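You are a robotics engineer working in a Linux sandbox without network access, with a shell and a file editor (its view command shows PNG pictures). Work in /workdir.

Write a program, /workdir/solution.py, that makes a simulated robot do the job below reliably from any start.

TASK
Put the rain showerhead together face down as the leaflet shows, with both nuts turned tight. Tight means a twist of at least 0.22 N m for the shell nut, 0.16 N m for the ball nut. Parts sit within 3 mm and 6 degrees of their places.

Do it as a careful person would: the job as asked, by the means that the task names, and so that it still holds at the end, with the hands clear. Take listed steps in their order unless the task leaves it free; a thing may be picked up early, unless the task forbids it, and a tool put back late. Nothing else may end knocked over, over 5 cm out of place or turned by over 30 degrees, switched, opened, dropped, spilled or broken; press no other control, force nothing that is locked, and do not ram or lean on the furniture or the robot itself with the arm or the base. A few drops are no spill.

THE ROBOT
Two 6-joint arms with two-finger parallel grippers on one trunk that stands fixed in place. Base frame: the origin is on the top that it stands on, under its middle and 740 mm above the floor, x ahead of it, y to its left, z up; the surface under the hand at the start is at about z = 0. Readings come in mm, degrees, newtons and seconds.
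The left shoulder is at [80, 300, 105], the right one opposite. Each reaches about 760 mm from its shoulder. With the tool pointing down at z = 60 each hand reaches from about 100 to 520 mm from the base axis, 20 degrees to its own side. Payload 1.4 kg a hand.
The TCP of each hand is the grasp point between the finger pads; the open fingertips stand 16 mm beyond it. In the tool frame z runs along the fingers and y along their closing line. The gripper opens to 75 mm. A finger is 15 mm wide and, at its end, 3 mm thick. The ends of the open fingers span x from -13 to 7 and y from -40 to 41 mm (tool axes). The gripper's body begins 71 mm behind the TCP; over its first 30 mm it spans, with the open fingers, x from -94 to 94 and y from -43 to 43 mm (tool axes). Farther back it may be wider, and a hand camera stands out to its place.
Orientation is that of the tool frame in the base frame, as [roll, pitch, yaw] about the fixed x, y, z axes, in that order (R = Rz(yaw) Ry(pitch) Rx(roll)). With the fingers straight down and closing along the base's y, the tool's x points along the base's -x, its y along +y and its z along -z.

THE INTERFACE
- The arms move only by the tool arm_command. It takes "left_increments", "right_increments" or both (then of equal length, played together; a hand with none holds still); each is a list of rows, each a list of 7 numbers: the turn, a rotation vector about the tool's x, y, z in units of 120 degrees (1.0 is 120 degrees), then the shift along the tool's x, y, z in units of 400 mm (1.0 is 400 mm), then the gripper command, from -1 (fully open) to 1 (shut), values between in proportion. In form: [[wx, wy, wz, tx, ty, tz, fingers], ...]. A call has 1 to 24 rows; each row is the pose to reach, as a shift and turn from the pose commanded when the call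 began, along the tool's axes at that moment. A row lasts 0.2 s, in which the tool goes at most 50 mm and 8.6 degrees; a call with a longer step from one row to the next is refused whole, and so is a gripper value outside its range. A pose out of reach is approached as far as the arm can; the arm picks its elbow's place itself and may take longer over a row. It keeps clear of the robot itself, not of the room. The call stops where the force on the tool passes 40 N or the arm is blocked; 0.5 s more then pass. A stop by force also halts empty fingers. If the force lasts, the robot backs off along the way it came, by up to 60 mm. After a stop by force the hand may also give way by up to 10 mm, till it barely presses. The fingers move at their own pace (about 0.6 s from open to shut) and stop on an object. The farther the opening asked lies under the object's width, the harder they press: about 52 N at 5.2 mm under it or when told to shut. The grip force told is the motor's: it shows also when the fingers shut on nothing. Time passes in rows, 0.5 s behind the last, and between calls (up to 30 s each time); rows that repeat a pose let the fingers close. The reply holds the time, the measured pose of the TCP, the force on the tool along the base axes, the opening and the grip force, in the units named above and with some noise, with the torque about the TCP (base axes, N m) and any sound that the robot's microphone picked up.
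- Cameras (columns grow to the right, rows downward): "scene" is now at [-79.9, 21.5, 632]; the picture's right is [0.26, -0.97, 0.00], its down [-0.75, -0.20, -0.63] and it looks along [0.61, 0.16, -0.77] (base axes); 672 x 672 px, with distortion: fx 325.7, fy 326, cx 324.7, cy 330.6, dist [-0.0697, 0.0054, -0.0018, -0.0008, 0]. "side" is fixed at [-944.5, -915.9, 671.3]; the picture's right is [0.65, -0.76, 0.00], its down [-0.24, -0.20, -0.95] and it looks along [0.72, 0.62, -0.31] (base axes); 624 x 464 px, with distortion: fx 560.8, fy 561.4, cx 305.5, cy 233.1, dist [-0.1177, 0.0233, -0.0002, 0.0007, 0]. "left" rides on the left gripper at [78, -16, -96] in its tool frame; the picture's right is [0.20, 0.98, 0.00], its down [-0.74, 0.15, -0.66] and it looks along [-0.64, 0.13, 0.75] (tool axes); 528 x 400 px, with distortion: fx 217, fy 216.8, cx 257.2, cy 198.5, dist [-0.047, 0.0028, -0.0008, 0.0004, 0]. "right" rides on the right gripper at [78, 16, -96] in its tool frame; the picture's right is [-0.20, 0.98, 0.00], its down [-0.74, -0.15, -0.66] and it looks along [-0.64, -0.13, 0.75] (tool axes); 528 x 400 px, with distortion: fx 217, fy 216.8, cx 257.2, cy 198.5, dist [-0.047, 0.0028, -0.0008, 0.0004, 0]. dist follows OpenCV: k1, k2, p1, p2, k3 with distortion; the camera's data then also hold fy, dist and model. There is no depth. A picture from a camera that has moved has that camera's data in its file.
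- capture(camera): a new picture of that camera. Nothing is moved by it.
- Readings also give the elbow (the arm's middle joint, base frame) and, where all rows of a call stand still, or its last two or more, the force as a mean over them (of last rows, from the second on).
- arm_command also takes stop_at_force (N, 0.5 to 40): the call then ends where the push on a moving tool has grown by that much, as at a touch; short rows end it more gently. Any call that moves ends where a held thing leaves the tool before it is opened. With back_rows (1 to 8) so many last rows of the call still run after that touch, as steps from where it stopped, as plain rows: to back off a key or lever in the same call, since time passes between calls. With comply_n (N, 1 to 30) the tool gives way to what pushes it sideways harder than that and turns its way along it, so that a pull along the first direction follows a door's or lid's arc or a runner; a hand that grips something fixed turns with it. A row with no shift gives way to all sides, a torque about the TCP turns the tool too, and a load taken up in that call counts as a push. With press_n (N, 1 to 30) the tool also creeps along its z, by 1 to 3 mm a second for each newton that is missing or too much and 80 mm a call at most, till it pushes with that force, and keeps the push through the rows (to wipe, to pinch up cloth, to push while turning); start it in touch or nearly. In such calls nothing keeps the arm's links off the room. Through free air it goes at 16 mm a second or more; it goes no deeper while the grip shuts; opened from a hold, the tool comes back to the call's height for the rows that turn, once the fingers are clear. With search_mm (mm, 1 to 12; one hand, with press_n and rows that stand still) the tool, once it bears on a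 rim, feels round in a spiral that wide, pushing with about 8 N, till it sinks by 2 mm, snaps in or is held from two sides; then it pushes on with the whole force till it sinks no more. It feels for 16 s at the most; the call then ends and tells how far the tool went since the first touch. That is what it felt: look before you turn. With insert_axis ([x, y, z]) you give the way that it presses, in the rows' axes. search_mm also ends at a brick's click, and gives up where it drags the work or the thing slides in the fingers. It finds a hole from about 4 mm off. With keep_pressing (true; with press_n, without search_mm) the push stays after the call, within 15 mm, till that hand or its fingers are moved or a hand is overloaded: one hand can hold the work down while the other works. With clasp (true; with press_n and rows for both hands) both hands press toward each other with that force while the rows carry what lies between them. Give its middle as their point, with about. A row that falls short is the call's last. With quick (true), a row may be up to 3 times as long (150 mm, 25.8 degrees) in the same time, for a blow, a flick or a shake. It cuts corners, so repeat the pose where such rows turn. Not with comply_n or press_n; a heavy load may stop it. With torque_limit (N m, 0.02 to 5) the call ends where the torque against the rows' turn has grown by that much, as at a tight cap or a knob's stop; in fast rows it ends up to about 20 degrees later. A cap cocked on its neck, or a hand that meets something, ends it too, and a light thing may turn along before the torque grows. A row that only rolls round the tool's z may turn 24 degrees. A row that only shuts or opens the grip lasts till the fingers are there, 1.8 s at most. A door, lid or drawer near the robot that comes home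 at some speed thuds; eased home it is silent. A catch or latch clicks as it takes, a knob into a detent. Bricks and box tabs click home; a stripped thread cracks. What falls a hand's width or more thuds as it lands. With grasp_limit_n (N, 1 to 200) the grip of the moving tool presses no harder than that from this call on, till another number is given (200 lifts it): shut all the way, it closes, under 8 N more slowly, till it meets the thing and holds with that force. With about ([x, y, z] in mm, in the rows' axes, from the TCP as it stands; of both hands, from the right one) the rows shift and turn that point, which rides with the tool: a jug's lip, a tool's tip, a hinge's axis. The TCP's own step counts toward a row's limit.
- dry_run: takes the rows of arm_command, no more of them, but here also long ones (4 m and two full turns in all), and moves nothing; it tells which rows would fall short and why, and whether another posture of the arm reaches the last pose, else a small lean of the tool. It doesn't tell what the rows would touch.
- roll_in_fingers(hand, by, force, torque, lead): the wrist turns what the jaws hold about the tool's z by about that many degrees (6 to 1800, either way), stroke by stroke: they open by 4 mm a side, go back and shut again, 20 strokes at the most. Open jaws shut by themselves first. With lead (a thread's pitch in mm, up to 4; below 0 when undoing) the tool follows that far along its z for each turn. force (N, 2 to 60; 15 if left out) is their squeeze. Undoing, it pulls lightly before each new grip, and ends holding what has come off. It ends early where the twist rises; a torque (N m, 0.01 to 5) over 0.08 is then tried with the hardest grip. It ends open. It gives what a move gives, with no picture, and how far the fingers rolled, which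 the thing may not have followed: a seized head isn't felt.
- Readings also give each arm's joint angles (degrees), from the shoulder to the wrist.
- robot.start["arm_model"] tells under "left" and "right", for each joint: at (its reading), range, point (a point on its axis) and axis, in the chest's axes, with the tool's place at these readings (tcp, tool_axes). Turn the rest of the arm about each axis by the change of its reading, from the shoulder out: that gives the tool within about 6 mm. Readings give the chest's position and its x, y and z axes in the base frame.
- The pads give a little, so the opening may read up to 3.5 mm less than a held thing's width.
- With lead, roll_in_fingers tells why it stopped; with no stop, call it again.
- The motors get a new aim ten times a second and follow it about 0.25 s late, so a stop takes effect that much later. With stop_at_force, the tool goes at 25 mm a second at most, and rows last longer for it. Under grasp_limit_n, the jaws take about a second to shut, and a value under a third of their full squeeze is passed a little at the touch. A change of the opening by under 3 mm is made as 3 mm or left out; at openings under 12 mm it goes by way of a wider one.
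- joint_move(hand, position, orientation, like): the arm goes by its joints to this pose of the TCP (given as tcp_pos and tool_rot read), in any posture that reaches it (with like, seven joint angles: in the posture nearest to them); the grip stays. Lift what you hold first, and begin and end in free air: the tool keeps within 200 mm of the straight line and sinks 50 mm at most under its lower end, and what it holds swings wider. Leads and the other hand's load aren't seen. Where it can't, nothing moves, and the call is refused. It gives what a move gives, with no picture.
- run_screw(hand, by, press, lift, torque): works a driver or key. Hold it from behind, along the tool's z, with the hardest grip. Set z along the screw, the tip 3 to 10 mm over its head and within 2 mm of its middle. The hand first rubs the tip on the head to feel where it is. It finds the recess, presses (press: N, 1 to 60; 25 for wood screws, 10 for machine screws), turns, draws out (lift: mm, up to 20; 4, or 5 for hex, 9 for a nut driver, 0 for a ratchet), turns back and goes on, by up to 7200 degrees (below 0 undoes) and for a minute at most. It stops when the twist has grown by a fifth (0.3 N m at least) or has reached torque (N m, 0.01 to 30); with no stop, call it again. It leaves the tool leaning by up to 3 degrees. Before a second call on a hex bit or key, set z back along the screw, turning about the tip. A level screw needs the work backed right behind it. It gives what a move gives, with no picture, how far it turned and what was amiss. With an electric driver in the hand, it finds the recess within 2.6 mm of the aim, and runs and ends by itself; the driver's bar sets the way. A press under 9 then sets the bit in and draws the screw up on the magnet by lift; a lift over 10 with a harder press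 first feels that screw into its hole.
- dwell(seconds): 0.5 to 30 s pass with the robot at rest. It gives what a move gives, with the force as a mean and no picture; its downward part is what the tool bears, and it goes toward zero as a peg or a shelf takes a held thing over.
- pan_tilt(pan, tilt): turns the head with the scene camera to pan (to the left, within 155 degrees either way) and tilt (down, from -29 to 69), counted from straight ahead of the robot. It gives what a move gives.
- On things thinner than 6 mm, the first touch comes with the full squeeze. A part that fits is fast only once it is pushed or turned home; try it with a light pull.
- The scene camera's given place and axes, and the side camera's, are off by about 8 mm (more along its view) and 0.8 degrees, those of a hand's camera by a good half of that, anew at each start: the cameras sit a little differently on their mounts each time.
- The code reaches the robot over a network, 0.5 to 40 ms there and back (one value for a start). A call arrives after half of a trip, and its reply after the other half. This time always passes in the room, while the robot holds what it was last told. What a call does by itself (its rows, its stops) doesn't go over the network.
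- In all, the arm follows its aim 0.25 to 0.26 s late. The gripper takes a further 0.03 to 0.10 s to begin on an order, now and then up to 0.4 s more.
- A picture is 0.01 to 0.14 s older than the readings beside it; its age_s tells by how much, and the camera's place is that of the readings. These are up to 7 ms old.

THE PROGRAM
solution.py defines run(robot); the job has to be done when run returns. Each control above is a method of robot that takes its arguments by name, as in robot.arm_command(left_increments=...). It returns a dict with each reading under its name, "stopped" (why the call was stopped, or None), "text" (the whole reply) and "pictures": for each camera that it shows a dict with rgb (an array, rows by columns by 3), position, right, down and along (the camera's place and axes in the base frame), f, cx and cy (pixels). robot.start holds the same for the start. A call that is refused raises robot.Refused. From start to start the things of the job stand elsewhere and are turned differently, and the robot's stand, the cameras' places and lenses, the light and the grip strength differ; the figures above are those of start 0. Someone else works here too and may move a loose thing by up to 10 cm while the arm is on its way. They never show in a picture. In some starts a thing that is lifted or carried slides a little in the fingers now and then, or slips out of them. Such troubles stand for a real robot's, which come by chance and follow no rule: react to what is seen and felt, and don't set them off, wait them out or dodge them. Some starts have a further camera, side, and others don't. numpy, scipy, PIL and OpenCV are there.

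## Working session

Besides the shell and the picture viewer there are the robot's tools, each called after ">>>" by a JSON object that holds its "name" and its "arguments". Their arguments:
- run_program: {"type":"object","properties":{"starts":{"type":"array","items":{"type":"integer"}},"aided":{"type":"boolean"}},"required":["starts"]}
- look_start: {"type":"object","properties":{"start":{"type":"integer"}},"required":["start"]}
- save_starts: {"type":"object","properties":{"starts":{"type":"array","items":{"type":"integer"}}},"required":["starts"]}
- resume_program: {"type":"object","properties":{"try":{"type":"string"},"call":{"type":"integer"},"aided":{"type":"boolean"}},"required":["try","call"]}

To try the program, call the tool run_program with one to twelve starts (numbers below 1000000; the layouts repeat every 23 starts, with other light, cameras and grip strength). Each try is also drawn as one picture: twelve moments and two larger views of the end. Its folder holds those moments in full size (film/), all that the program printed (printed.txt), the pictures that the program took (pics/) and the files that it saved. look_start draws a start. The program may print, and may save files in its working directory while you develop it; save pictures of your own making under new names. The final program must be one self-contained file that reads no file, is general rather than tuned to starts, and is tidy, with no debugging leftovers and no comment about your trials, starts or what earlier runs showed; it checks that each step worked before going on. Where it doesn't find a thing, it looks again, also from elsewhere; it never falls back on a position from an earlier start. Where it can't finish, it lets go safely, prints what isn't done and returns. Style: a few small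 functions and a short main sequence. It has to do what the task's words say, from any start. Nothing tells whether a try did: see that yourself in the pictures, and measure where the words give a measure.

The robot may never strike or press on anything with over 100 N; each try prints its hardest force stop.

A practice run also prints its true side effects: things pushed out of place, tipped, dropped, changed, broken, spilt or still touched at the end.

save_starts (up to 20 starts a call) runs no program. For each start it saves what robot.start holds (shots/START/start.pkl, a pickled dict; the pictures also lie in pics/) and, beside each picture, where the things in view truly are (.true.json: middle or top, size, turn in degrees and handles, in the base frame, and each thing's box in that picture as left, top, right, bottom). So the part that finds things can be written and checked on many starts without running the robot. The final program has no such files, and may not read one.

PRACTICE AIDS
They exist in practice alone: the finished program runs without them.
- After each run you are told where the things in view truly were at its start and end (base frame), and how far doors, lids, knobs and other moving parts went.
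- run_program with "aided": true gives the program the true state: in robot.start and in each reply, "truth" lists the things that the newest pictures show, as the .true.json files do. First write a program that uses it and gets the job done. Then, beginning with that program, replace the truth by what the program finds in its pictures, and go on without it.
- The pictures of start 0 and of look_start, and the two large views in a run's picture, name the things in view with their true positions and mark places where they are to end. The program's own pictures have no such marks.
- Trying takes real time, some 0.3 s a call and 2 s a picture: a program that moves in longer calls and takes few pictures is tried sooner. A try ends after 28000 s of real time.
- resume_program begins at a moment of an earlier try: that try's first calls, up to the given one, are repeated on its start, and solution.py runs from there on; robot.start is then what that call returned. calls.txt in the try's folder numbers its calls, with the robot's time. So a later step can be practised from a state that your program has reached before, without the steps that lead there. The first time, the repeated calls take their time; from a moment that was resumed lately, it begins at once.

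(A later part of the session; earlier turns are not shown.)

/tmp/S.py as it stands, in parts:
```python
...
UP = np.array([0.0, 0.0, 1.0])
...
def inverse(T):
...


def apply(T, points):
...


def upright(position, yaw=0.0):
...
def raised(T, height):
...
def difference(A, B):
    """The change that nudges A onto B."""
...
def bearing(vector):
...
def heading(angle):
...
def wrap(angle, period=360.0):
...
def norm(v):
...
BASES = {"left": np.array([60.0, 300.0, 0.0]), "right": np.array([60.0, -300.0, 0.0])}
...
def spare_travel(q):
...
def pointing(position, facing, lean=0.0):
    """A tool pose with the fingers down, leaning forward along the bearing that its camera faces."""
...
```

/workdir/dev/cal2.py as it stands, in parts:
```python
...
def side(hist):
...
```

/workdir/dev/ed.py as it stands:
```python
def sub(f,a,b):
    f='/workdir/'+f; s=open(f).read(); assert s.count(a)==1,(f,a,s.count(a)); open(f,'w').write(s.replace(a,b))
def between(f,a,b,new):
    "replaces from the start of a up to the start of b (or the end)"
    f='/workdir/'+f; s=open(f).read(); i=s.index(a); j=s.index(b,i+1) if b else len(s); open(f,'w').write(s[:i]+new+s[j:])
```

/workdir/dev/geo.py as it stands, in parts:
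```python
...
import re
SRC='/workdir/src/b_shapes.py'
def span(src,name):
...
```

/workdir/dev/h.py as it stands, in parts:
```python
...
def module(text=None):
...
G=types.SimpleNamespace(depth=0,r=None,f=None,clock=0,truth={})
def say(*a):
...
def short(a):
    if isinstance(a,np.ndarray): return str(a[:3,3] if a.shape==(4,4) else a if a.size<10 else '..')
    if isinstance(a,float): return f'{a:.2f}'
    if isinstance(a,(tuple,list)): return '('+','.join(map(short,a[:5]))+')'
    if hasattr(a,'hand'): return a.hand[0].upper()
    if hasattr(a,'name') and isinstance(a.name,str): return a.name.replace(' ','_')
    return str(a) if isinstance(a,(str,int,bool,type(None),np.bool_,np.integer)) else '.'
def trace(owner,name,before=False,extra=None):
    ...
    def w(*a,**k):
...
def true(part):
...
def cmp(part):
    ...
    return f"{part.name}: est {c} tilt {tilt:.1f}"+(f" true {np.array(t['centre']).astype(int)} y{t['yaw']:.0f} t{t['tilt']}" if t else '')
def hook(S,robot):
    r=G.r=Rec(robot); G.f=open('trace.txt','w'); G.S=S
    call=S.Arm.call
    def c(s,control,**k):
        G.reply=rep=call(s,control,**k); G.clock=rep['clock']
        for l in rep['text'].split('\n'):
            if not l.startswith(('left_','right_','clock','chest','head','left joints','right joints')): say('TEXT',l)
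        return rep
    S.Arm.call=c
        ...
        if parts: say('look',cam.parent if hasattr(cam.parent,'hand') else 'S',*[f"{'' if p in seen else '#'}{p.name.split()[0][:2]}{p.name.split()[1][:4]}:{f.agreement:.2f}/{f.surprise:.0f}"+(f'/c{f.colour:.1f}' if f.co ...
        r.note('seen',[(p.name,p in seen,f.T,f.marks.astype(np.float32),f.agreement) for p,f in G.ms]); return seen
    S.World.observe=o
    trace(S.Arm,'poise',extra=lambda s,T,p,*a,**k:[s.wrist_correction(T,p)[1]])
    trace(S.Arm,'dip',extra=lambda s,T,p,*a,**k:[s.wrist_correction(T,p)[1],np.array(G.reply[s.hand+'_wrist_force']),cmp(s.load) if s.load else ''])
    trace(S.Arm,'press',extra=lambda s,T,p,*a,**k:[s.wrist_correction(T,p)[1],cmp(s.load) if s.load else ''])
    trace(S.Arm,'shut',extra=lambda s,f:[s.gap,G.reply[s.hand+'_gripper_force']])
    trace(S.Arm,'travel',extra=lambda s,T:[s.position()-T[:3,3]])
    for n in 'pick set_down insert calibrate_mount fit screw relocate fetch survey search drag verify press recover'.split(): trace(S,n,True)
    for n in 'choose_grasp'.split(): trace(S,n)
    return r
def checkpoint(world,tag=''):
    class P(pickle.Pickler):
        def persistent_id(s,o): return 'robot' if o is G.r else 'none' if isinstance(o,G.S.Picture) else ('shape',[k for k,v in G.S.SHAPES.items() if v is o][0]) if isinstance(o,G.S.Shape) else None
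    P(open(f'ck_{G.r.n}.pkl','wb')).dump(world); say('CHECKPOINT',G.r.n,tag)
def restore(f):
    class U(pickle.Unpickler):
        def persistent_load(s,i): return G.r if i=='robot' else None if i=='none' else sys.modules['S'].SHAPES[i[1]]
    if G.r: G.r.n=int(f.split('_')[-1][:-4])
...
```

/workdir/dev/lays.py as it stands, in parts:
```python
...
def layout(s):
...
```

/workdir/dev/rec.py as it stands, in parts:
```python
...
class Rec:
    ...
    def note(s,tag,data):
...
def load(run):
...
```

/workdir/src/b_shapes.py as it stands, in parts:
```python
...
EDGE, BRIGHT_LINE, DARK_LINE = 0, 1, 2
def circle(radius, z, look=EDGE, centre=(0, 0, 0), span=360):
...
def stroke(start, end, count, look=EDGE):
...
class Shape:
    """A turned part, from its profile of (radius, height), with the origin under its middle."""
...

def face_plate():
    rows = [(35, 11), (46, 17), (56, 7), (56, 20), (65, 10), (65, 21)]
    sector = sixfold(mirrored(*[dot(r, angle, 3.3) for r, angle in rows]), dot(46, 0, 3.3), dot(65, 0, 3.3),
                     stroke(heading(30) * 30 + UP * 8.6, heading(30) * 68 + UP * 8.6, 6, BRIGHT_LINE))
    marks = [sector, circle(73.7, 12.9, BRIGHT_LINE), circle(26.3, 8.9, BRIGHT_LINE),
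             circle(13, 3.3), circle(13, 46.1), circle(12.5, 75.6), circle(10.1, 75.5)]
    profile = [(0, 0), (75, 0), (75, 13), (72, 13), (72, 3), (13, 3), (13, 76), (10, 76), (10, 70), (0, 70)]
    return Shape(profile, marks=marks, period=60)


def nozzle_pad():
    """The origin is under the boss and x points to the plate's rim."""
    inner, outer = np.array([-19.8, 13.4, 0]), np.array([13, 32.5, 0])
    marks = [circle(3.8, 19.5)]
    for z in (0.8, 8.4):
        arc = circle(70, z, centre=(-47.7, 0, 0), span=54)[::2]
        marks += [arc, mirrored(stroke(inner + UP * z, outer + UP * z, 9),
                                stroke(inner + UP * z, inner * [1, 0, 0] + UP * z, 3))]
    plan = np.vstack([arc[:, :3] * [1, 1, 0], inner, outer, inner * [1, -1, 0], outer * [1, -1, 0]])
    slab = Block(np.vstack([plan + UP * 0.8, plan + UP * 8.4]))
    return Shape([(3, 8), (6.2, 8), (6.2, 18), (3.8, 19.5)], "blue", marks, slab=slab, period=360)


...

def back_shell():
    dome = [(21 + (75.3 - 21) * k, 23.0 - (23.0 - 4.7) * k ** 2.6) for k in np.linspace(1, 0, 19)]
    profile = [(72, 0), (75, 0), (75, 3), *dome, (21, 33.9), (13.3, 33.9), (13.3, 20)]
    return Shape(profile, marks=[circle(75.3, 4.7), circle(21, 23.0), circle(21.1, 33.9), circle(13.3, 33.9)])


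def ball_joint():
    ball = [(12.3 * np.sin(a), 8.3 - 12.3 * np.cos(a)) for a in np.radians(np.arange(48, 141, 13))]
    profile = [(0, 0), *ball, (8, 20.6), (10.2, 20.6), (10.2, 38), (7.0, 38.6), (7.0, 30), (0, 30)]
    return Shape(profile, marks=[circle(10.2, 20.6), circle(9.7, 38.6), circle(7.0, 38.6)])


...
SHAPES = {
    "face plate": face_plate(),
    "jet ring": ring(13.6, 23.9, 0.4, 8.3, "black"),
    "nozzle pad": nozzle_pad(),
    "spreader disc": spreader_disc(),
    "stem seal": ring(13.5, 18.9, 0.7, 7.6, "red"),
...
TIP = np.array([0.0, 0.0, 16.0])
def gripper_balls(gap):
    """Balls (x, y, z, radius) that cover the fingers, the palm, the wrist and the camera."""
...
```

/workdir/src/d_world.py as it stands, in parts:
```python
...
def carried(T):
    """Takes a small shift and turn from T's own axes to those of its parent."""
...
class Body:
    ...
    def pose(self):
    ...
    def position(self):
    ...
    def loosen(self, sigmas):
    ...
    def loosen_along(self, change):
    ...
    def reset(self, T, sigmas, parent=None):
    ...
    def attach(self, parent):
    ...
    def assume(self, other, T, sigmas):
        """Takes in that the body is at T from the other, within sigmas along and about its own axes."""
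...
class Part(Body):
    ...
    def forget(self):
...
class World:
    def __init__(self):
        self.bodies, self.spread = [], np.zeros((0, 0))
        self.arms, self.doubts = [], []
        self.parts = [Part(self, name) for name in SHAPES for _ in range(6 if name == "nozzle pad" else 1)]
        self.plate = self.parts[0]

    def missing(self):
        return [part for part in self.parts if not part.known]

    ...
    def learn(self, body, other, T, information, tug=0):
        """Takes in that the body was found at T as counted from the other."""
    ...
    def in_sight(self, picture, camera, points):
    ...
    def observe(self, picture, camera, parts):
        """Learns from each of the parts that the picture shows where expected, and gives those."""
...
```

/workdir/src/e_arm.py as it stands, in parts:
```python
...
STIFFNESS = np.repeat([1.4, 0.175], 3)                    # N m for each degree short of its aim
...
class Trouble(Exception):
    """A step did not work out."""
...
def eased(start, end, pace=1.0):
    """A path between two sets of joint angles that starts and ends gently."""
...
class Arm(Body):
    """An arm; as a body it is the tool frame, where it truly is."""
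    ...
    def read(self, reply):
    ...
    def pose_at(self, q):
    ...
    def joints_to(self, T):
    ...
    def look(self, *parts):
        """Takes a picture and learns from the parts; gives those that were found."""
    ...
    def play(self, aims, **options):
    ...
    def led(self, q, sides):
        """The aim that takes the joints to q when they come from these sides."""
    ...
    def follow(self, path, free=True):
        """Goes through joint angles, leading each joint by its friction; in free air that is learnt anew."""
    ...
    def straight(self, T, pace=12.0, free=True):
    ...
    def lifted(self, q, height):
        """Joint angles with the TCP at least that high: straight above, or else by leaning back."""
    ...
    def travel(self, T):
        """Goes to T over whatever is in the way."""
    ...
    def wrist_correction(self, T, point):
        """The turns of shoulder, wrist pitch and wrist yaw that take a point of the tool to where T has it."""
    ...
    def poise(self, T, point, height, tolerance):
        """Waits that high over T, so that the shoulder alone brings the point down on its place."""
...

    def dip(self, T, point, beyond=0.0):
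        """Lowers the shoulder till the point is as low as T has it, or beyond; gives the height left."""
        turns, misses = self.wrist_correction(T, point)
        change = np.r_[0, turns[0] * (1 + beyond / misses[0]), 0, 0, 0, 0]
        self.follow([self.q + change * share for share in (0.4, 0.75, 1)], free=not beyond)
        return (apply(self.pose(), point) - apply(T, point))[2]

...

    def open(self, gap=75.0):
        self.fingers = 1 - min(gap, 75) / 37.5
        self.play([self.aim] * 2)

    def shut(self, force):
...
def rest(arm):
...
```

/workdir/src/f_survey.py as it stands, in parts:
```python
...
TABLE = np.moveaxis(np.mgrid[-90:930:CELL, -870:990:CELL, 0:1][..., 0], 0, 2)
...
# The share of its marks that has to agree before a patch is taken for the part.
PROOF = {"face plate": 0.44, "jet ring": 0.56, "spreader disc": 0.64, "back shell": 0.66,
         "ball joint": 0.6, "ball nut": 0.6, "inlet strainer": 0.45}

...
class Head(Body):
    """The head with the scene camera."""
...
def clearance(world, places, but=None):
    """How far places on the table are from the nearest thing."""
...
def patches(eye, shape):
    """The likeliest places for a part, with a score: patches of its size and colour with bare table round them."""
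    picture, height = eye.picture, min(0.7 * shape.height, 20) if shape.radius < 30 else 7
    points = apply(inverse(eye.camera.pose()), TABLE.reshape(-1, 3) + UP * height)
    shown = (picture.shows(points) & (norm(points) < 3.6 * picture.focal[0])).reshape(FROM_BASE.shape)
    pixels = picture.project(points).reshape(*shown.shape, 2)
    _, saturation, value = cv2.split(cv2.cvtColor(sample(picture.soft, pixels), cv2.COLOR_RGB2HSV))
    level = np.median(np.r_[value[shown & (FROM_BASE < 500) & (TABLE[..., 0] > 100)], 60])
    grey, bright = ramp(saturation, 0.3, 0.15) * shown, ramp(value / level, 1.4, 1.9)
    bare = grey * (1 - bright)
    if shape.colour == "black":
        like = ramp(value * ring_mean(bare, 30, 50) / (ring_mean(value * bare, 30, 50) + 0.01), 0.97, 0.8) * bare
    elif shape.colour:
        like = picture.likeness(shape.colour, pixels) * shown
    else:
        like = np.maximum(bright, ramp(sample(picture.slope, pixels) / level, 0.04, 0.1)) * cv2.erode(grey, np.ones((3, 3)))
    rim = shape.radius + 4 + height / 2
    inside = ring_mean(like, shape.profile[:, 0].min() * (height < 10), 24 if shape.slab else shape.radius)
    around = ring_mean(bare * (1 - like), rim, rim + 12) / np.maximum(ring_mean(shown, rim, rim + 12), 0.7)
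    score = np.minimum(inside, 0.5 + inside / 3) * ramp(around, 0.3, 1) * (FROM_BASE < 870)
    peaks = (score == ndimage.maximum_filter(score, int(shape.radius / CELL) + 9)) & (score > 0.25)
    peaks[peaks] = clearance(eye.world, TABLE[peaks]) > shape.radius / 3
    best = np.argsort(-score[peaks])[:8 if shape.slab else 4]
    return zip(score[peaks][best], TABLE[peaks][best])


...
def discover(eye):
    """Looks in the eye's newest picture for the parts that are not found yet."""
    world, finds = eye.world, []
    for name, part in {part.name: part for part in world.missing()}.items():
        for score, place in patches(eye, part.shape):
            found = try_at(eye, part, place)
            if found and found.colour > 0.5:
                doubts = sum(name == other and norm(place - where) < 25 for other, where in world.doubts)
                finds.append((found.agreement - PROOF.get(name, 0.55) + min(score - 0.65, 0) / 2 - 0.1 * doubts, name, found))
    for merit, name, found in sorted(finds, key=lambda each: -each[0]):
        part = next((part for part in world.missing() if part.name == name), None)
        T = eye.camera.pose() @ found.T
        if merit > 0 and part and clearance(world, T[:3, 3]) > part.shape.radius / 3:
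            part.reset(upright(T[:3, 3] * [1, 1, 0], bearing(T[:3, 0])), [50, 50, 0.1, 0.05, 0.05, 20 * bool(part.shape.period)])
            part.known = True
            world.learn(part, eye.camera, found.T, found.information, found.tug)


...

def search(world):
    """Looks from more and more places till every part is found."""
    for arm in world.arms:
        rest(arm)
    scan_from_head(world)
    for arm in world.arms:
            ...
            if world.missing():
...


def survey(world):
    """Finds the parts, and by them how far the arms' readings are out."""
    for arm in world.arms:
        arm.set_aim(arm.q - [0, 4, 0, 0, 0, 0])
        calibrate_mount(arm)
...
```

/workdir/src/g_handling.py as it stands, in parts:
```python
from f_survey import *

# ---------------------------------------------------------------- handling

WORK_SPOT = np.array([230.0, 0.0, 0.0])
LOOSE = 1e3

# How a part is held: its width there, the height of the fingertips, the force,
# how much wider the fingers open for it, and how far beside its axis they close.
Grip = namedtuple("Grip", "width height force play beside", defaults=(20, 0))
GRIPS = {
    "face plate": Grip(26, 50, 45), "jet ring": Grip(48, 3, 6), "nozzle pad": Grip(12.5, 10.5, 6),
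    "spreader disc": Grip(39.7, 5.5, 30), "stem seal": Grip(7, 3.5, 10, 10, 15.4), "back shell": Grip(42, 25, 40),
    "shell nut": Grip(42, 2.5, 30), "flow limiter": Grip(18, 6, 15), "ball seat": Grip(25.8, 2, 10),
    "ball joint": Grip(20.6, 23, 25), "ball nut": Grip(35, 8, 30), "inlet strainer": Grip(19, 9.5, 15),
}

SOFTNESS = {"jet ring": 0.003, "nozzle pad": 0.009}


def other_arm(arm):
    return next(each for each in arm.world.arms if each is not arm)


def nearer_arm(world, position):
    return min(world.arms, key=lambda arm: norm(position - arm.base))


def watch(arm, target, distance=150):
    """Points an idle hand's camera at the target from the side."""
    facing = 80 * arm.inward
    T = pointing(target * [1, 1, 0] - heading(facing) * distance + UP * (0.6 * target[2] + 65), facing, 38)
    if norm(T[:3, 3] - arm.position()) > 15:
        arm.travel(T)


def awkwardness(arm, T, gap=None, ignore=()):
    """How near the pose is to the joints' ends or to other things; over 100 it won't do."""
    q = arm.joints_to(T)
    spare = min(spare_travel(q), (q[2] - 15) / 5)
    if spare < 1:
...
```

View /workdir/m1.png

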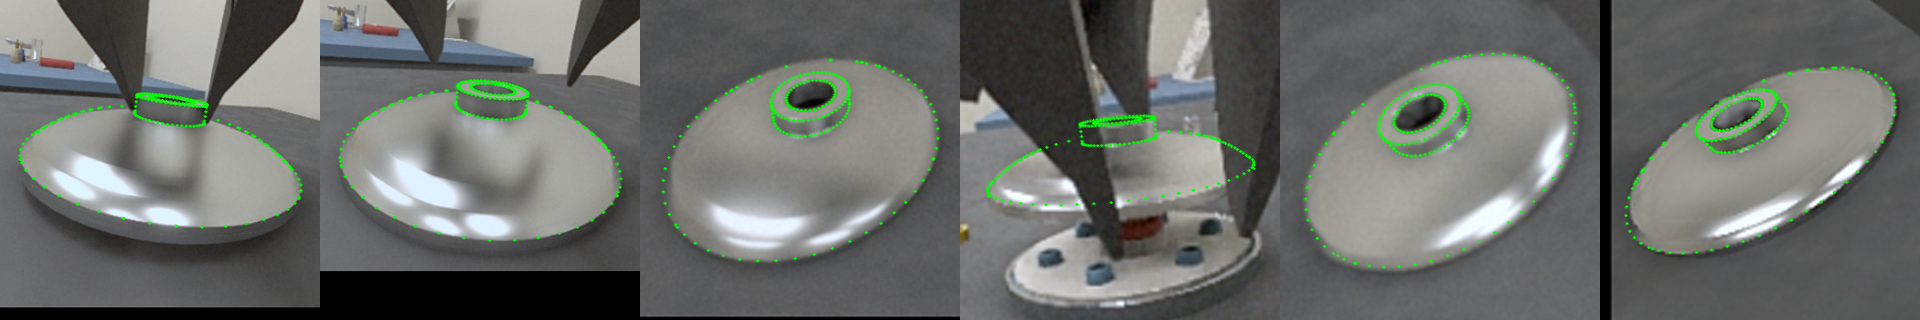

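```bash
cd /workdir && python - <<'E'
import sys; sys.path.insert(0,'dev')
from ed import *
between('src/b_shapes.py','def back_shell():','def ball_joint():','''def back_shell():
    dome = [(21 + 54 * k, 23.4 - (23.4 - 5.0) * k ** 2.6) for k in np.linspace(1, 0, 19)]
    profile = [(72, 0), (75, 0), *dome, (21, 34.3), (13.3, 34.3), (13.3, 20)]
    return Shape(profile, marks=[circle(75.1, 5.0), circle(21, 23.4), circle(21, 34.3), circle(13.3, 34.3)])


''')
sub('src/b_shapes.py','def face_plate():','def face_plate(covered=False):')
between('src/b_shapes.py','    marks = [sector, circle(73.7','def nozzle_pad','''    face = [sector, circle(73.7, 12.9, BRIGHT_LINE), circle(26.3, 8.9, BRIGHT_LINE), circle(13, 3.3), circle(13, 46.1)]
    profile = [(0, 0), (75, 0), (75, 13), (72, 13), (72, 3), (13, 3), (13, 76), (10, 76), (10, 70), (0, 70)]
    return Shape(profile, marks=[circle(12.5, 75.6), circle(10.1, 75.5)], extra=[] if covered else face, period=60)


''')
sub('src/f_survey.py','''    peaks[peaks] = clearance(eye.world, TABLE[peaks]) > shape.radius / 3
''','''    peaks[peaks] = clearance(eye.world, TABLE[peaks]) > shape.radius / 3
    peaks[peaks] = eye.world.in_sight(picture, eye.camera, TABLE[peaks] + UP * height)
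''')
sub('src/f_survey.py','''    rim = shape.radius + 4 + height / 2
''','''        like *= cv2.dilate(bright * grey, np.ones((int(shape.radius / 2) | 1,) * 2))
    rim = shape.radius + 4 + height * 0.8
''')
sub('src/f_survey.py','norm(points) < 3.6 * picture.focal[0]','norm(points) < (3 + shape.radius / 75) * picture.focal[0]')
sub('src/f_survey.py','if found and found.colour > 0.5:','if found and found.colour > 0.5 and len(found.marks) > 0.45 * len(part.shape.marks):')
sub('src/f_survey.py','''"back shell": 0.66,
         "ball joint": 0.6, "ball nut": 0.6, "inlet strainer": 0.45}''','''"back shell": 0.7,
         "shell nut": 0.7, "ball seat": 0.68, "ball joint": 0.55, "ball nut": 0.65, "inlet strainer": 0.48}''')
sub('src/f_survey.py','''    search(world)
''','''    search(world)
    corners = [part.position() for part in world.parts if part.known] + starts + list(BASES.values())
    world.table = ConvexHull(np.array(corners)[:, :2]).equations
''')
sub('src/f_survey.py','''are out."""
''','''are out."""
    starts = [arm.position() for arm in world.arms]
''')
between('src/e_arm.py','    def dip(','    def open(','''    def height_over(self, T, point):
        return (apply(self.pose(), point) - apply(T, point))[2]

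    def dip(self, T, point, beyond=0.0):
        """Lowers the shoulder till the point is as low as T has it, or beyond; gives the height left."""
        turns, misses = self.wrist_correction(raised(T, -beyond), point)
        self.follow([self.q + [0, turns[0] * share, 0, 0, 0, 0] for share in (0.4, 0.75, 1)], free=not beyond)
        return self.height_over(T, point)

    def rise(self, height):
        """Goes straight up, as far as it can, till the TCP is that high."""
        for lift in np.arange(height - self.position()[2], 3, -5):
            if spare_travel(self.joints_to(raised(self.pose(), lift))) > 0:
                return self.straight(raised(self.pose(), lift))

    def pressing(self, q, point, force):
        """How far the aim has to lie beyond q for a point of the tool to press down with that force."""
        heights = [apply(self.pose_at(q + step), point)[2] for step in np.eye(7, 6)]
        return -force * np.degrees(np.subtract(heights[:6], heights[6])) / 1000 / STIFFNESS

    def relax(self):
        self.play(np.linspace(self.aim, self.led(self.q, 0), 4)[1:], quick=True)

    def press(self, T, point, force):
        """Presses down toward T and eases off; gives the height left."""
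        q = self.joints_to(T)
        self.play(np.linspace(self.aim, self.led(q, 0) + self.pressing(q, point, force), 6)[[1, 2, 3, 4, 5, 5]], quick=True)
        left = self.height_over(T, point)
        self.relax()
        return left

''')
open('src/g_handling.py','w').write('''from f_survey import *

# ---------------------------------------------------------------- handling

WORK_SPOT = np.array([230.0, 0.0, 0.0])    # both hands reach it from straight above
LOOSE = 1e3

# How a part is held: its width there, the height of the fingertips, the force,
# how much wider the fingers open for it, and how far beside its axis they close.
Grip = namedtuple("Grip", "width height force play beside", defaults=(20, 0))
GRIPS = {
    "face plate": Grip(26, 56, 45), "jet ring": Grip(48, 3, 6), "nozzle pad": Grip(12.5, 10.5, 6),
    "spreader disc": Grip(39.7, 5.5, 30), "stem seal": Grip(7, 2.8, 10, 10, 15.4), "back shell": Grip(42, 25, 40),
    "shell nut": Grip(42, 3.5, 50), "flow limiter": Grip(18, 6, 15), "ball seat": Grip(25.8, 2, 10),
    "ball joint": Grip(20.6, 23, 25), "ball nut": Grip(35, 12, 50), "inlet strainer": Grip(19, 9.5, 15),
}
SOFTNESS = {"jet ring": 0.003, "nozzle pad": 0.009}    # share of the width for each newton
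Grasp = namedtuple("Grasp", "cost facing lean arm")


def other_arm(arm):
    return next(each for each in arm.world.arms if each is not arm)


def awkwardness(arm, T, gap=None, ignore=()):
    """How near the pose is to the joints' ends or to other things; over 100 it won't do."""
    q = arm.joints_to(T)
    spare = min(spare_travel(q), (q[2] - 12) / 6)
    if spare < 1:
        return 1000 - spare
    room = arm.room(q, gap, [*ignore, *arm.world.arms])
    return 3 * max(8 - spare, 0) + 3 * max(10 - room, 0) + 100 * (room < 0) + abs(q[5]) / 10 + abs(q[4]) / 5


def grasp_pose(part, facing, lean):
    """The tool pose that holds an upright part, and the point of the tool that lies on its axis."""
    grip = GRIPS[part.name]
    pinch = TIP + [lean / 12, grip.beside, 0]
    height = grip.height + (5.7 - pinch[0]) * np.sin(np.radians(lean))
    return pointing(apply(part.pose(), UP * height), facing, lean) @ pose(-pinch), pinch


def choose_grasp(part, leans, later):
    """The grasp that suits best, both here and, as later(arm, held) rates it, where the part goes."""
    gap, best = GRIPS[part.name].width + GRIPS[part.name].play, Grasp(200, 0, 0, None)
    for arm in part.world.arms:
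        way = part.position() - arm.base
        for lean in leans:
            for twist in sorted(range(-105, 106, 15), key=abs):
                T = grasp_pose(part, bearing(way) + twist, lean)[0]
                cost = abs(lean - leans[0]) / 2 + norm(way) / 40 + 30 * (norm(way) > 330 + 4 * lean)
                if cost < best.cost:
                    cost += awkwardness(arm, T, gap, part.world.assembly() if part.parent else [part])
                if cost < best.cost:
                    cost += later(arm, inverse(T) @ part.pose())
                if cost < best.cost:
                    best = Grasp(cost, bearing(way) + twist, lean, arm)
    return best


def landmarks(part):
    """The things near a part by which a camera gets its bearings."""
    if part.parent or part is part.world.plate:
        return [each for each in part.world.assembly() if each is not part]
    others = [each for each in part.world.parts if each.known and each.parent is None and each is not part]
    return sorted(others, key=lambda each: norm(each.position() - part.position()))[:4]


def sight(arm, part):
    """Finds the part in the hand's newest picture, about where it is thought to be."""
    for slack in (3, 9):
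        part.loosen([slack, slack, 0.5, 0, 0, 2 * slack * bool(part.shape.period)])
        if arm.world.observe(arm.picture, arm.camera, [part]):
            return
    arm.world.doubts.append((part.name, part.position()))
    part.forget()
    raise Trouble(f"the {part.name} is not where it was")


def close_on(arm, part, facing, lean):
    T, pinch = grasp_pose(part, facing, lean)
    arm.poise(T, pinch, 6, 0.8)
    for _ in range(3):
        if arm.dip(raised(T, -0.5), pinch) < 1.8:
            break
    arm.shut(GRIPS[part.name].force)
    if not grips(arm, part):
        raise Trouble(f"the fingers did not close on the {part.name}")


def grips(arm, part):
    return max(GRIPS[part.name].width - 8, 2) < arm.gap < GRIPS[part.name].width + 1.5


def pick(part, grasp):
    _, facing, lean, arm = grasp
    grip = GRIPS[part.name]
    rest(other_arm(arm))
    arm.fingers = -1.0
    T = grasp_pose(part, facing, lean)[0]
    arm.travel(arm.pose_at(arm.lifted(arm.joints_to(T), part.position()[2] + part.shape.height + 45)))
    arm.look(*landmarks(part) * int(arm.q[2] > 55))
    sight(arm, part)
    arm.fingers = 1 - (grip.width + grip.play) / 37.5
    arm.poise(*grasp_pose(part, facing, lean), 6, 5)
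    arm.look()
    sight(arm, part)
    close_on(arm, part, facing, lean)
    part.attach(arm)
    arm.load = part
    part.loosen([1, 1, 0.5, 2, 2, 2])
    part.squash = SOFTNESS.get(part.name, 0) * arm.squeeze
    is_centred(arm, part)
    arm.follow(eased(arm.q, arm.lifted(arm.q, arm.T[2, 3] + 35)))
    check_load(arm)
    return arm


def is_centred(arm, part):
    """Takes in that the fingers have brought the part midway between them."""
    grip, across = GRIPS[part.name], part.T[1, :3]
    contact = UP * (grip.height + 3)
    slope = np.r_[across, np.radians(np.cross(contact, across))] / 0.4
    arm.world.learn(part, arm, part.T, np.outer(slope, slope), -slope * (apply(part.T, contact)[1] - grip.beside) / 0.4)


def check_load(arm):
    """Sees how the part sits in the fingers, in which it may have slid."""
    part = arm.load
    arm.look()
    for slack in (0.5, 2, 5):
        for motion in ([1, 0, 0, 0, 0, 0], [0, 0, 1, 0, 0, 0], [0, 0, 0, 0, 2, 0]):
            part.loosen_along(carried(inverse(part.T) @ pose(0.7 * TIP)) @ motion * slack)
        if grips(arm, part) and arm.world.observe(arm.picture, arm.camera, [part]):
            return
    raise Trouble(f"the {part.name} is not in the hand")


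def let_go(arm, parent=None):
    part, arm.load = arm.load, None
    part.attach(parent)
    part.squash = 0.0
    part.loosen([1, 1, 1.5, 2, 2, 2])
    arm.open(GRIPS[part.name].width + 0.7 * GRIPS[part.name].play)


def holding(arm, T):
    """The tool pose that has the held part at T, and the point of the tool under the part's middle."""
    return T @ inverse(arm.load.T), arm.load.T[:3, 3]


def best_yaw(arm, part, held, place):
    """The cost and the yaw at which a part, held like this, is best set down at a place."""
    return min((awkwardness(arm, upright(place, yaw) @ inverse(held), GRIPS[part.name].width + 15, [part]), yaw)
               for yaw in range(0, 360, 20))


def set_down(arm, place):
    part = arm.load
    T = upright(place, best_yaw(arm, part, part.T, place)[1])
    arm.travel(holding(arm, raised(T, 25))[0])
    check_load(arm)
    arm.poise(*holding(arm, T), 6, 5)
    arm.dip(*holding(arm, T), beyond=2)
    let_go(arm)
    flat = upright(part.position() * [1, 1, 0], bearing(part.T[:3, 0]))
    part.assume(None, flat, [LOOSE, LOOSE, 0.1, 0.05, 0.05, LOOSE])
    arm.rise(part.shape.height + 45)
    arm.look()
    sight(arm, part)


def free_spot(arm, part):
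    """The cost and the place of a spot on the table that is free, handy and out of the way."""
    world, radius = arm.world, part.shape.radius
    places = np.array([arm.base + heading(swing) * reach for reach in range(215, 380, 15) for swing in range(-90, 91, 4)])
    room = np.minimum(clearance(world, places, part), norm(places - WORK_SPOT) - 100) - radius
    outside = (places[:, :2] @ world.table[:, :2].T + world.table[:, 2]).max(1) + radius - 30
    costs = (np.maximum(55 - room, 0) + 100 * (room < 10) + 3 * np.maximum(outside, 0)
             + np.abs(norm(places - arm.base) - 280) / 8 + norm(places - part.position()) / 60)
    return costs.min(), places[costs.argmin()]


def move(part, spots):
    """Moves a part on the table; spots gives each arm's cost and place for it."""
    def later(arm, held):
        return spots[arm][0] + best_yaw(arm, part, held, spots[arm][1])[0]

    grasp = choose_grasp(part, (15, 25, 0, 35, 42, 47, 55), later)
    if not grasp.arm:
        raise Trouble(f"the {part.name} is out of reach")
    set_down(pick(part, grasp), spots[grasp.arm][1])


def put_aside(part):
    move(part, {arm: free_spot(arm, part) for arm in part.world.arms})
''')
sub('src/d_world.py','''    def missing(self):''','''    def assembly(self):
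        return [self.plate] + [part for part in self.parts if part.parent is self.plate]

    def missing(self):''')
open('src/h_assembly.py','w').write('''from g_handling import *

# ---------------------------------------------------------------- assembly

# The height of a part's underside where it meets its place and where it is home, the part that
# it is centred on there, how far from the axis that is, and a nut's length of thread and torque.
Step = namedtuple("Step", "name mouth seat host beside thread torque", defaults=("face plate", 0, 0, 0))
STEPS = [
    Step("jet ring", 76, 3),
    *[Step("nozzle pad", 9, 3, beside=48)] * 6,
    Step("spreader disc", 75, 11.5),
    Step("stem seal", 76, 26),
    Step("back shell", 55.5, 13.5),
    Step("shell nut", 76, 48.5, thread=6, torque=0.22),
    Step("flow limiter", 76, 68),
    Step("ball seat", 80, 76, "flow limiter"),
    Step("ball joint", 86, 82, "ball seat"),
    Step("ball nut", 121, 67, "ball joint", thread=5, torque=0.16),
    Step("inlet strainer", 121, 113, "ball joint"),
]


def place_at(world, step, turned, height):
    """The pose of a step's part with its underside at that height."""
    T = world.plate.pose() @ upright(UP * height, turned) @ pose([step.beside, 0, 0])
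    host = next(part for part in world.parts if part.name == step.host)
    if host is not world.plate and height > step.mouth - 30:
        T[:2, 3] = apply(host.pose(), UP * host.shape.height)[:2]
    return T


def free_turns(world, step):
    if step.beside:
        taken = [bearing(part.T[:3, 3]) for part in world.done if part.name == step.name]
        return [turned for turned in range(0, 360, 60) if all(abs(wrap(turned - other)) > 30 for other in taken)]
    return range(0, 360, SHAPES[step.name].period or 20)


def best_turn(arm, part, held, step):
    """The cost and the turn on the plate at which a part, held like this, is best brought to its place."""
    world, balls = arm.world, gripper_balls(25)

    def cost(turned, height):
        T = place_at(world, step, turned, height) @ inverse(held)
        centres = apply(inverse(world.plate.pose()) @ T, balls[:, :3])
        to_stem = (np.maximum(norm(centres[:, :2]) - 13, centres[:, 2] - 76) - balls[:, 3]).min() if step.beside else 99
        return awkwardness(arm, T, 30, [part, *world.assembly()]) + 15 * max(5 - to_stem, 0)

    return min((max(cost(turned, step.mouth + 15), cost(turned, step.seat)), turned) for turned in free_turns(world, step))


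def fetch(part, step):
    """Takes the part in a grasp that suits its place, by way of a handier spot if need be; gives the arm."""
    for limit in (75, 100, 130):
        grasp = choose_grasp(part, (15, 25, 0, 35), lambda arm, held: best_turn(arm, part, held, step)[0])
        if grasp.cost < limit:
            return pick(part, grasp)
        put_aside(part)
    raise Trouble(f"there is no way to hold the {part.name}")


def watch(helper, height):
    """Points the idle hand's camera at the work from the other side."""
    helper.fingers = -1.0
    for beside, facing in ((160, 45), (190, 45), (220, 45), (250, 50)):
        T = pointing(WORK_SPOT + [70, -beside * helper.inward, 100 + 0.4 * height], facing * helper.inward, 38)
        if helper.room(helper.joints_to(T), 75) > 25:
            return helper.travel(T)


def look_at_work(arm, *parts):
    """Looks with both hands' cameras; gives what either of them has found."""
    parts = [part for part in arm.world.assembly() if part not in parts] + list(parts)
    return arm.look(*parts) + other_arm(arm).look(*parts)


def jostled(world, distance):
    world.plate.loosen([distance, distance, 0, 0, 0, distance])


def insert(arm, step, turned):
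    """Brings the held part to the mouth of its place and a little way in."""
    world, part = arm.world, arm.load
    depth = 2 if part.name == "stem seal" else min(step.mouth - step.seat, 7)
    for attempt in range(8):
        arm.poise(*holding(arm, place_at(world, step, turned, step.mouth)), 4, 3)
        look_at_work(arm, part)
        aside = pose(heading(144 * attempt) * 0.8 * (attempt > 1))
        T, point = holding(arm, aside @ place_at(world, step, turned, step.mouth))
        arm.poise(T, point, 4, 0.25)
        sunk = -arm.dip(T, point, beyond=depth + 2)
        if sunk < 0.6 * depth:
            sunk = -arm.press(T, point, 6)
        if sunk > 0.6 * depth:
            return
        jostled(world, 0.7)
        part.loosen([0.4, 0.4, 0.6, 1.5, 1.5, 1])
    raise Trouble(f"the {part.name} would not go in")


def slide_home(arm, step, turned):
    """Takes the held part down to its seat, or a nut to its thread."""
    world, part = arm.world, arm.load
    for force in (7, 11, 15):
        T, point = holding(arm, place_at(world, step, turned, step.seat + step.thread))
        if step.mouth - step.seat > 20:
            arm.straight(raised(T, 11), 8, free=False)
            jostled(world, 1.5)
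            part.loosen([0.3, 0.3, 0.3, 1, 1, 1])
            look_at_work(arm, part)
            T, point = holding(arm, place_at(world, step, turned, step.seat + step.thread))
        if arm.height_over(T, point) > 1:
            arm.straight(T, 5, free=False)
        if arm.press(T, point, force) < 1.5:
            return


def misfit(part, step):
    """How far the part is beside its place, how far over its seat and how far askew."""
    turned = bearing(part.T[:3, 0])
    place = upright(UP * step.seat, turned - wrap(turned, 60) * bool(part.shape.period)) @ pose([step.beside, 0, 0])
    miss = difference(place, part.T)
    return norm(miss[:2]), miss[2], norm(miss[3:])


def inspect(arm, part):
    """Backs off from a part on the plate and sees where it is."""
    arm.rise(part.position()[2] + part.shape.height + 35)
    jostled(arm.world, 1.5)
    if part not in look_at_work(arm, part):
        part.forget()
        raise Trouble(f"the {part.name} is not where it was put")


def put_on(part, step):
    world = part.world
    arm = fetch(part, step)
    turned = best_turn(arm, part, part.T, step)[1]
    arm.travel(holding(arm, place_at(world, step, turned, max(step.mouth + 15, 30 if step.beside else 90)))[0])
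    watch(other_arm(arm), step.mouth)
    check_load(arm)
    jostled(world, 1)
    if not world.observe(arm.picture, arm.camera, world.assembly()):
        raise Trouble("the face plate is not where it was")
    insert(arm, step, turned)
    if part.name != "stem seal":
        slide_home(arm, step, turned)
    let_go(arm, world.plate)
    inspect(arm, part)
    return arm


def over_stem(arm, twist, height):
    """The tool pose that points straight down the stem, with the fingertips at that height."""
    centre = arm.world.plate.position() * [1, 1, 0]
    return pointing(centre + UP * height, bearing(centre - arm.base) + twist) @ pose(-TIP)


def push_seal(arm, seal, step):
    """Pushes the tight seal down the stem with a fingertip on either side."""
    arm.fingers = 1 - 29 / 37.5
    arm.straight(over_stem(arm, 0, 93))
    for force in (22, 30):
        look_at_work(arm, seal)
        arm.poise(over_stem(arm, 0, seal.T[2, 3] + 8), TIP, 5, 0.5)
        T = over_stem(arm, 0, step.seat + 8)
        arm.straight(T, 5, free=False)
        left = arm.press(T, TIP, force)
        seal.reset(pose(UP * (step.seat + max(left, 0))), [0.3, 0.3, 2, 3, 3, 0], seal.parent)
        jostled(arm.world, 1.5)
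        if left < 1:
            break
    arm.open(50)
    inspect(arm, seal)


def screw(arm, nut, step):
    """Turns the nut home and tight, stroke by stroke. Pressed on the table, the work holds against it."""
    world, grip = arm.world, GRIPS[nut.name]
    rest(other_arm(arm))
    arm.fingers = 1 - (grip.width + grip.play) / 37.5
    for _ in range(14):
        arm.follow(eased(arm.q, arm.joints_to(over_stem(arm, wrap(bearing(-arm.pose()[:3, 0]) - bearing(world.plate.position() - arm.base)), nut.T[2, 3] + grip.height + 7)))
                   + turning(arm, 100, nut.T[2, 3] + grip.height + 7))
        jostled(world, 2.5)
        if nut not in arm.look(nut, *world.done):
            raise Trouble(f"the {nut.name} is out of sight")
        close_on(arm, nut, bearing(world.plate.position() - arm.base) + 100, 0)
        for twist in (35, -30, -100):
            torque = wring(arm, twist, nut.T[2, 3] + grip.height)
            if torque > step.torque + 0.12:
                break
        arm.relax()
        arm.open(grip.width + grip.play)
        nut.reset(pose(UP * max(nut.T[2, 3] - 0.7, step.seat)), [0.2, 0.2, 0.7, 0.5, 0.5, 0], world.plate)
        if torque > step.torque + 0.12:
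            return inspect(arm, nut)
    raise Trouble(f"the {nut.name} does not get tight")


def turning(arm, twist, height):
    """The joint angles on the way round the stem to that twist."""
    start = wrap(bearing(-arm.pose()[:3, 0]) - bearing(arm.world.plate.position() - arm.base))
    return [arm.joints_to(over_stem(arm, each, height)) for each in np.linspace(start, twist, int(abs(twist - start) / 10) + 2)]


def wring(arm, twist, height):
    """Turns the hand round the stem while it presses down; gives the torque that it meets."""
    path = turning(arm, twist, height)
    aims = [arm.led(q, sides) + arm.pressing(q, TIP, 12) for q, sides in zip(path[1:], np.sign(np.diff(path, axis=0)))]
    arm.play(aims + aims[-1:], quick=True)
    return (path[-1] - arm.q)[5] * STIFFNESS[5]


def fit(world, step):
    part = min((part for part in world.parts if part.name == step.name and part not in world.done),
               key=lambda part: (not part.known, norm(part.position() - WORK_SPOT)))
    if not part.known:
        raise Trouble(f"the {part.name} is nowhere to be seen")
    arm = put_on(part, step)
    if misfit(part, step)[0] < 2.5:
        if part.name == "stem seal":
            push_seal(arm, part, step)
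        elif step.thread:
            screw(arm, part, step)
    beside, above, askew = misfit(part, step)
    if beside > 2.5 or abs(above) > 2.2 or askew > 5:
        raise Trouble(f"the {part.name} does not sit right")
    turned = bearing(part.T[:3, 0])
    part.assume(world.plate, upright(UP * step.seat, turned) @ pose([step.beside, 0, 0]), [0.4, 0.4, 0.3, 0.5, 0.5, LOOSE])
    world.done.append(part)
    if part.name == "back shell":
        world.plate.shape = face_plate(covered=True)


def set_up(world):
    """Clears the work spot and brings the face plate there."""
    plate = world.plate
    if not plate.known:
        raise Trouble("the face plate is nowhere to be seen")
    if norm(plate.position() - WORK_SPOT) > 35:
        for part in world.parts[1:]:
            if part.known and not part.parent and norm(part.position() - WORK_SPOT) < 95 + part.shape.radius:
                put_aside(part)
        move(plate, {arm: (0, WORK_SPOT) for arm in world.arms})


def recover(world):
    """Empties both hands and finds whatever has gone astray."""
    for arm in world.arms:
        if arm.load and not grips(arm, arm.load):
            arm.load.forget()
            arm.load = None
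        if not arm.load:
            arm.open(arm.gap + 12)
        arm.rise(160 if norm((arm.position() - WORK_SPOT)[:2]) < 80 else 70)
        if arm.load:
            rest(other_arm(arm))
            set_down(arm, free_spot(arm, arm.load)[1])
    search(world)


def carry_out(world, step):
    for attempt in range(5):
        try:
            if attempt:
                recover(world)
            set_up(world)
            fit(world, step)
            return True
        except (Trouble, world.head.robot.Refused) as trouble:
            print(f"{step.name}: {trouble}")
    return False


def run(robot):
    world = World()
    world.head = Head(world, robot)
    for hand in BASES:
        Arm(world, robot, hand)
    survey(world)
    for index, step in enumerate(STEPS):
        if not carry_out(world, step):
            print("Not fitted:", ", ".join(step.name for step in STEPS[index:]))
            break
    for arm in world.arms:
        rest(arm)
''')
sub('src/d_world.py','self.arms, self.doubts = [], []','self.arms, self.done, self.doubts = [], [], []')
sub('dev/h.py',"'pick set_down insert calibrate_mount fit screw relocate fetch survey search drag verify press recover'","'pick set_down insert slide_home push_seal fit screw move survey search drag recover inspect'")
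sub('dev/h.py',"for n in 'choose_grasp'.split(): trace(S,n)","""for n in 'choose_grasp'.split(): trace(S,n)
    trace(S,'misfit',extra=lambda p,s:[rel(p)])
    trace(S,'wring',extra=lambda a,t,h:['Mz',G.reply[a.hand+'_moment'][2],'tip',S.apply(a.pose(),S.TIP),a.gap,rel(a.world.assembly()[-1])])
    disc=S.discover
    def d(eye,*a,**k):
        m=eye.world.missing(); disc(eye,*a,**k); r.note('cam',eye.camera.pose())
        for p in m:
            if p.known: say('FOUND',cmp(p))
    S.discover=d""")
sub('dev/h.py',"def hook(S,robot):",'''def rel(part):
    t,p=true(part),true(part.world.plate)
    if not(t and p): return 'no truth'
    return f"TRUE r {np.linalg.norm(np.subtract(t['centre'],p['centre'])[:2]):.1f} z {t['foot_top_z']} y{t['yaw']:.0f} t{t['tilt']} plate {p['centre'][:2]} y{p['yaw']:.0f}"
def hook(S,robot):''')
sub('dev/h.py',"    if isinstance(a,(tuple,list)): return","    if hasattr(a,'mouth'): return a.name.replace(' ','_')\n    if isinstance(a,(tuple,list)): return")
E
cat > dev/full.py <<'E'
"whole job with tracing; dev/ck.txt names a checkpoint to go on from"
from h import *
S=module()
def run(robot):
    r=hook(S,robot); ck=open('/workdir/dev/ck.txt').read().strip(); co=S.carry_out; t0=time.time()
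    def c(w,step):
        G.w=w; checkpoint(w,step.name); return co(w,step)
    S.carry_out=c
    try:
        if ck:
            ck,*n=ck.split(); w=restore('/workdir/runs/'+ck)
            for step in S.STEPS[len(w.done):][:int(n[0]) if n else 99]:
                if not c(w,step): break
        else: S.run(r)
        r.pan_tilt(pan=0,tilt=60); r.capture(camera='scene')
    except Exception: say(traceback.format_exc())
    for p in G.w.parts[1:]: say('END',p,p in G.w.done,rel(p))
    say('TIME real',time.time()-t0,'cpu',time.process_time())
E
: > dev/ck.txt; printf "import sys; sys.path.insert(0,'/workdir/dev')\nfrom full import run\n" > solution.py
cat > dev/plan.py <<'E'
"offline: what the planner does on every layout"
import sys; sys.path.insert(0,'/workdir/dev')
from h import *
from lays import layout
S=module(); globals().update({k:v for k,v in vars(S).items() if k[0]!='_'})
for s in map(int,sys.argv[1:]):
    r=types.SimpleNamespace(start=pickle.load(open(f'/workdir/shots/{s}/start.pkl','rb'))); w=World(); [Arm(w,r,h) for h in BASES]; out=[]; t0=time.time()
    for t in layout(s):
        p=[p for p in w.missing() if p.name==t['name']][0]; p.known=True; p.reset(upright(np.array(t['centre'])*[1,1,0],t['yaw']),[1]*6)
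    w.table=ConvexHull(np.array([p.position() for p in w.parts if p.known]+[a.position() for a in w.arms]+list(BASES.values()))[:,:2]).equations
    def pk(part,g):
        g.arm.load=part; part.T=inverse(grasp_pose(part,g.facing,g.lean)[0])@part.pose(); part.parent=g.arm; out.append(f'{part.name.split()[1]}{g.arm.hand[0].upper()}{g.lean}'+(f':{g.cost:.0f}' if g.cost>60 else '')); return g.arm
    def sd(arm,place,*a):
        p=arm.load; p.reset(upright(place,S.best_yaw(arm,p,p.T,place)[1]),[1]*6); arm.load=None; out[-1]='('+out[-1]+')'
    S.pick=pk; S.set_down=sd
    try: S.set_up(w)
    except Trouble as e: out.append('!'+str(e))
    out.append('|')
    for step in STEPS:
        p=min((p for p in w.parts if p.name==step.name and p not in w.done),key=lambda p:norm(p.position()-WORK_SPOT)); turned=0
        try:
            if p.known: a=S.fetch(p,step); turned=S.best_turn(a,p,p.T,step)[1]; a.load=None
        except Trouble as e: out.append('!'+str(e))
        p.reset(upright(UP*step.seat,turned)@pose([step.beside,0,0]),[1]*6,w.plate); w.done.append(p)
    print(s,f'{time.time()-t0:.0f}s',' '.join(out),flush=True)
E
(python dev/plan.py $(seq 0 2 22) > /tmp/p0 & python dev/plan.py $(seq 1 2 22) > /tmp/p1; wait); cat /tmp/p0 /tmp/p1 | sort -n
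```

```text
0 2s (padL15) (sealR15) (plateL15) | ringL35 padL25 padR0 padR15 padR15 padR35 padL15 discL15 sealR15 shellL25 nutL35 limiterL25 seatR15 jointL35 strainerL15
1 3s (padR15) (padR15) (plateL15) | ringL15 padR0 padR0 padR15 padR15 padR35 padR15:67 discL15 sealR25 shellL35 nutL25 limiterR15 seatR35 jointL15 strainerL15
2 2s (discL15) (plateR15) | ringR15 padR15 padR15 padR25 padR15 padR35 (padR47:76) padR15 discL15 sealR25 shellL15 nutL25 limiterR15 seatR25 jointR15 strainerR15
3 2s (ringR15) (padL15) (plateL15) | ringR15 padR15 padR15 padL0 padL25 padR25 padL15 discL15 sealR15 shellL35:65 nutL25 limiterR15 seatR15 jointL35 strainerL25
4 2s (padL15) (discL0) (sealR15) (plateL25) | ringR25 padR25 padL15 padR0 padR15 padR0 padR15 discL15 sealR15 shellL25 nutL35 limiterR15 seatR15 jointL15 strainerL15
5 3s (ringR15) (padR15) (plateL15) | ringR15 padR0 padR25 padL35 padR15 padR35 padL35 discL15 sealR15 shellL15 nutL15 limiterR15 seatR15 jointL25 strainerL25
6 4s (ringL15) (padR25) (limiterR15) (plateL35) | ringL15 padL15 padR15 padR15 padL25:71 padR15 padR15 discL15 sealR15 shellL35 nutL15 limiterR15 seatR15 jointL15 strainerL15
7 5s (padR15) (padL15) (padR15) (limiterR15) (plateL15) | ringL25 padR15 padR15 padR35 padR15 padR15 padL15 discL15 sealL25 (shellL47:81) shellL15 nutL35 limiterR15 seatL35:69 jointL25 strainerL15
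8 3s (padR15) (seatL15) (plateL15) | ringL35 padL25 padR15 padL15 padR35 padR15 padL0 discL15 sealR15 shellL25 nutL35 limiterL35 seatL15 jointL15 strainerL15
9 3s (padL35) (sealL15) (plateL15) | ringR15 padR15 padL15 padR15 padL0 padR35 padL15 discL15 sealL15 shellL35:65 nutL25 limiterR15 seatR35 jointL25 strainerL25
10 2s (padL25) (plateL15) | ringR15 padR15 padL15 padR35 padR35 padR15 (padR25) padR15 discL15 sealL25 shellL35:65 nutL35 limiterR25 seatL35 jointL15 strainerL15
11 2s (discL25) (plateR15) | ringR15 padR0 padR0 padR35 padR25 padR15 (padR35:62) padR15 discL15 sealR25 shellL25 nutL25 limiterR15 seatR15 jointR35 strainerL15
12 1s (plateL15) | ringL35 padR15 padL25 padL25 padL15 padR15 padR15 discL15 sealL25 shellL35 nutL35 limiterR25 seatR0 jointL35 strainerL15
13 1s (plateL15) | ringR15 padL15 padR25 padR15 padR35 padR15 padL35:71 discL15 sealL15 (shellL47:79) shellL15 nutL15 limiterR15 seatL15 jointL15 strainerL15
14 3s (ringL15) (padR15) (plateL25) | ringL15 padR15 padR15 padR0 padL0 padR0 padL15 discL25 sealL15 !the back shell is out of reach nutL15 limiterR35 seatR35 jointL35 (strainerL47:75) strainerL15
15 2s (padR15) (plateL15) | ringL15 padR15 padL25 padR0 padR15 padL15 padR0:62 discL15 sealR25 shellL25 nutL25 limiterL15 seatR15 jointL35 strainerL15
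16 4s (padR15) (padL15) (padL15) (plateL25) | ringL15 padR15 padL15 padR25 padL25 padR15 (padL25:61) padL0 discL15 sealR35 (shellL47:84) shellL15 nutL15 limiterR15 seatR15 jointL35 strainerL35
17 2s (padR15) (plateL25) | ringL15 padR15 padR25 padR15 padR0 padL35:60 padL0 discL15 sealR25 shellL15 nutL25 limiterR15 seatR15 jointL15 strainerL15
18 2s (padR15) (padR25) (plateL15) | ringL15 padR15 padR15 padR15 padL15 padR15 padR35 discL15 sealL15 shellL35 nutL25 limiterL15 seatL15 jointL15 strainerL15
19 2s (padR15) (seatR15) (plateL42) | ringL35 padL15 padR15 padL0 padL15 padR15 padL15 discL15 sealR35 (shellL55:130) shellL15 (nutL42:72) nutL15 limiterR15 seatR15 jointL35 strainerL15
20 3s (padR15) (sealR15) (plateL15) | ringL15 padL35 padR15 padL35 padR0 padR15 (padL47) padL0 discL15 sealR15 shellL25 nutL25 limiterL15 seatR35 jointL25 strainerL25
21 4s (padR15) (padL15) (padR15) (plateL25) | ringL15 padR15 padR15 padR15 padL15:63 padL0 padL0 discL15 sealR15 !the back shell is out of reach nutL15 limiterL0 seatR15 jointL35:71 (strainerL47:69) strainerL15
22 3s (ringR15) (padL15) (padR15) (plateL35) | ringR15 padR15 padR15 padR0 padL15 padR0:62 padR35 discL15 sealR15 shellL25 nutL25 limiterR35 seatR35 jointL35 strainerL25
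```

```bash
cd /workdir; cat > dev/sm.py <<'E'
"summary of traced runs"
import sys,re,glob
for d in sorted(sum([glob.glob(f'/workdir/runs/{a}' if '_' in a else f'/workdir/runs/{a}_start*') for a in sys.argv[1:]],[])):
    L=open(d+'/trace.txt').read().split('\n'); E=[l for l in L if ' END ' in l]
    print('==',d[14:],'done',sum('True' in l for l in E),*[l for l in L if 'TIME' in l])
    step=''; tries=[]
    for l in L:
        if '>insert' in l: tries.append([l.split()[4].split('_')[1][:4],0]); on=1
        elif tries and on and re.search(r'slide_home|inspect|!',l): on=0
        elif tries and on and ' dip ' in l: tries[-1][1]+=1
        if re.search(r' !|TEXT|Error',l): print('  ',' '.join(l.split())[:190])
    print('   tries',' '.join(f'{a}{b}' for a,b in tries))
E
```

```text
(no output)
```

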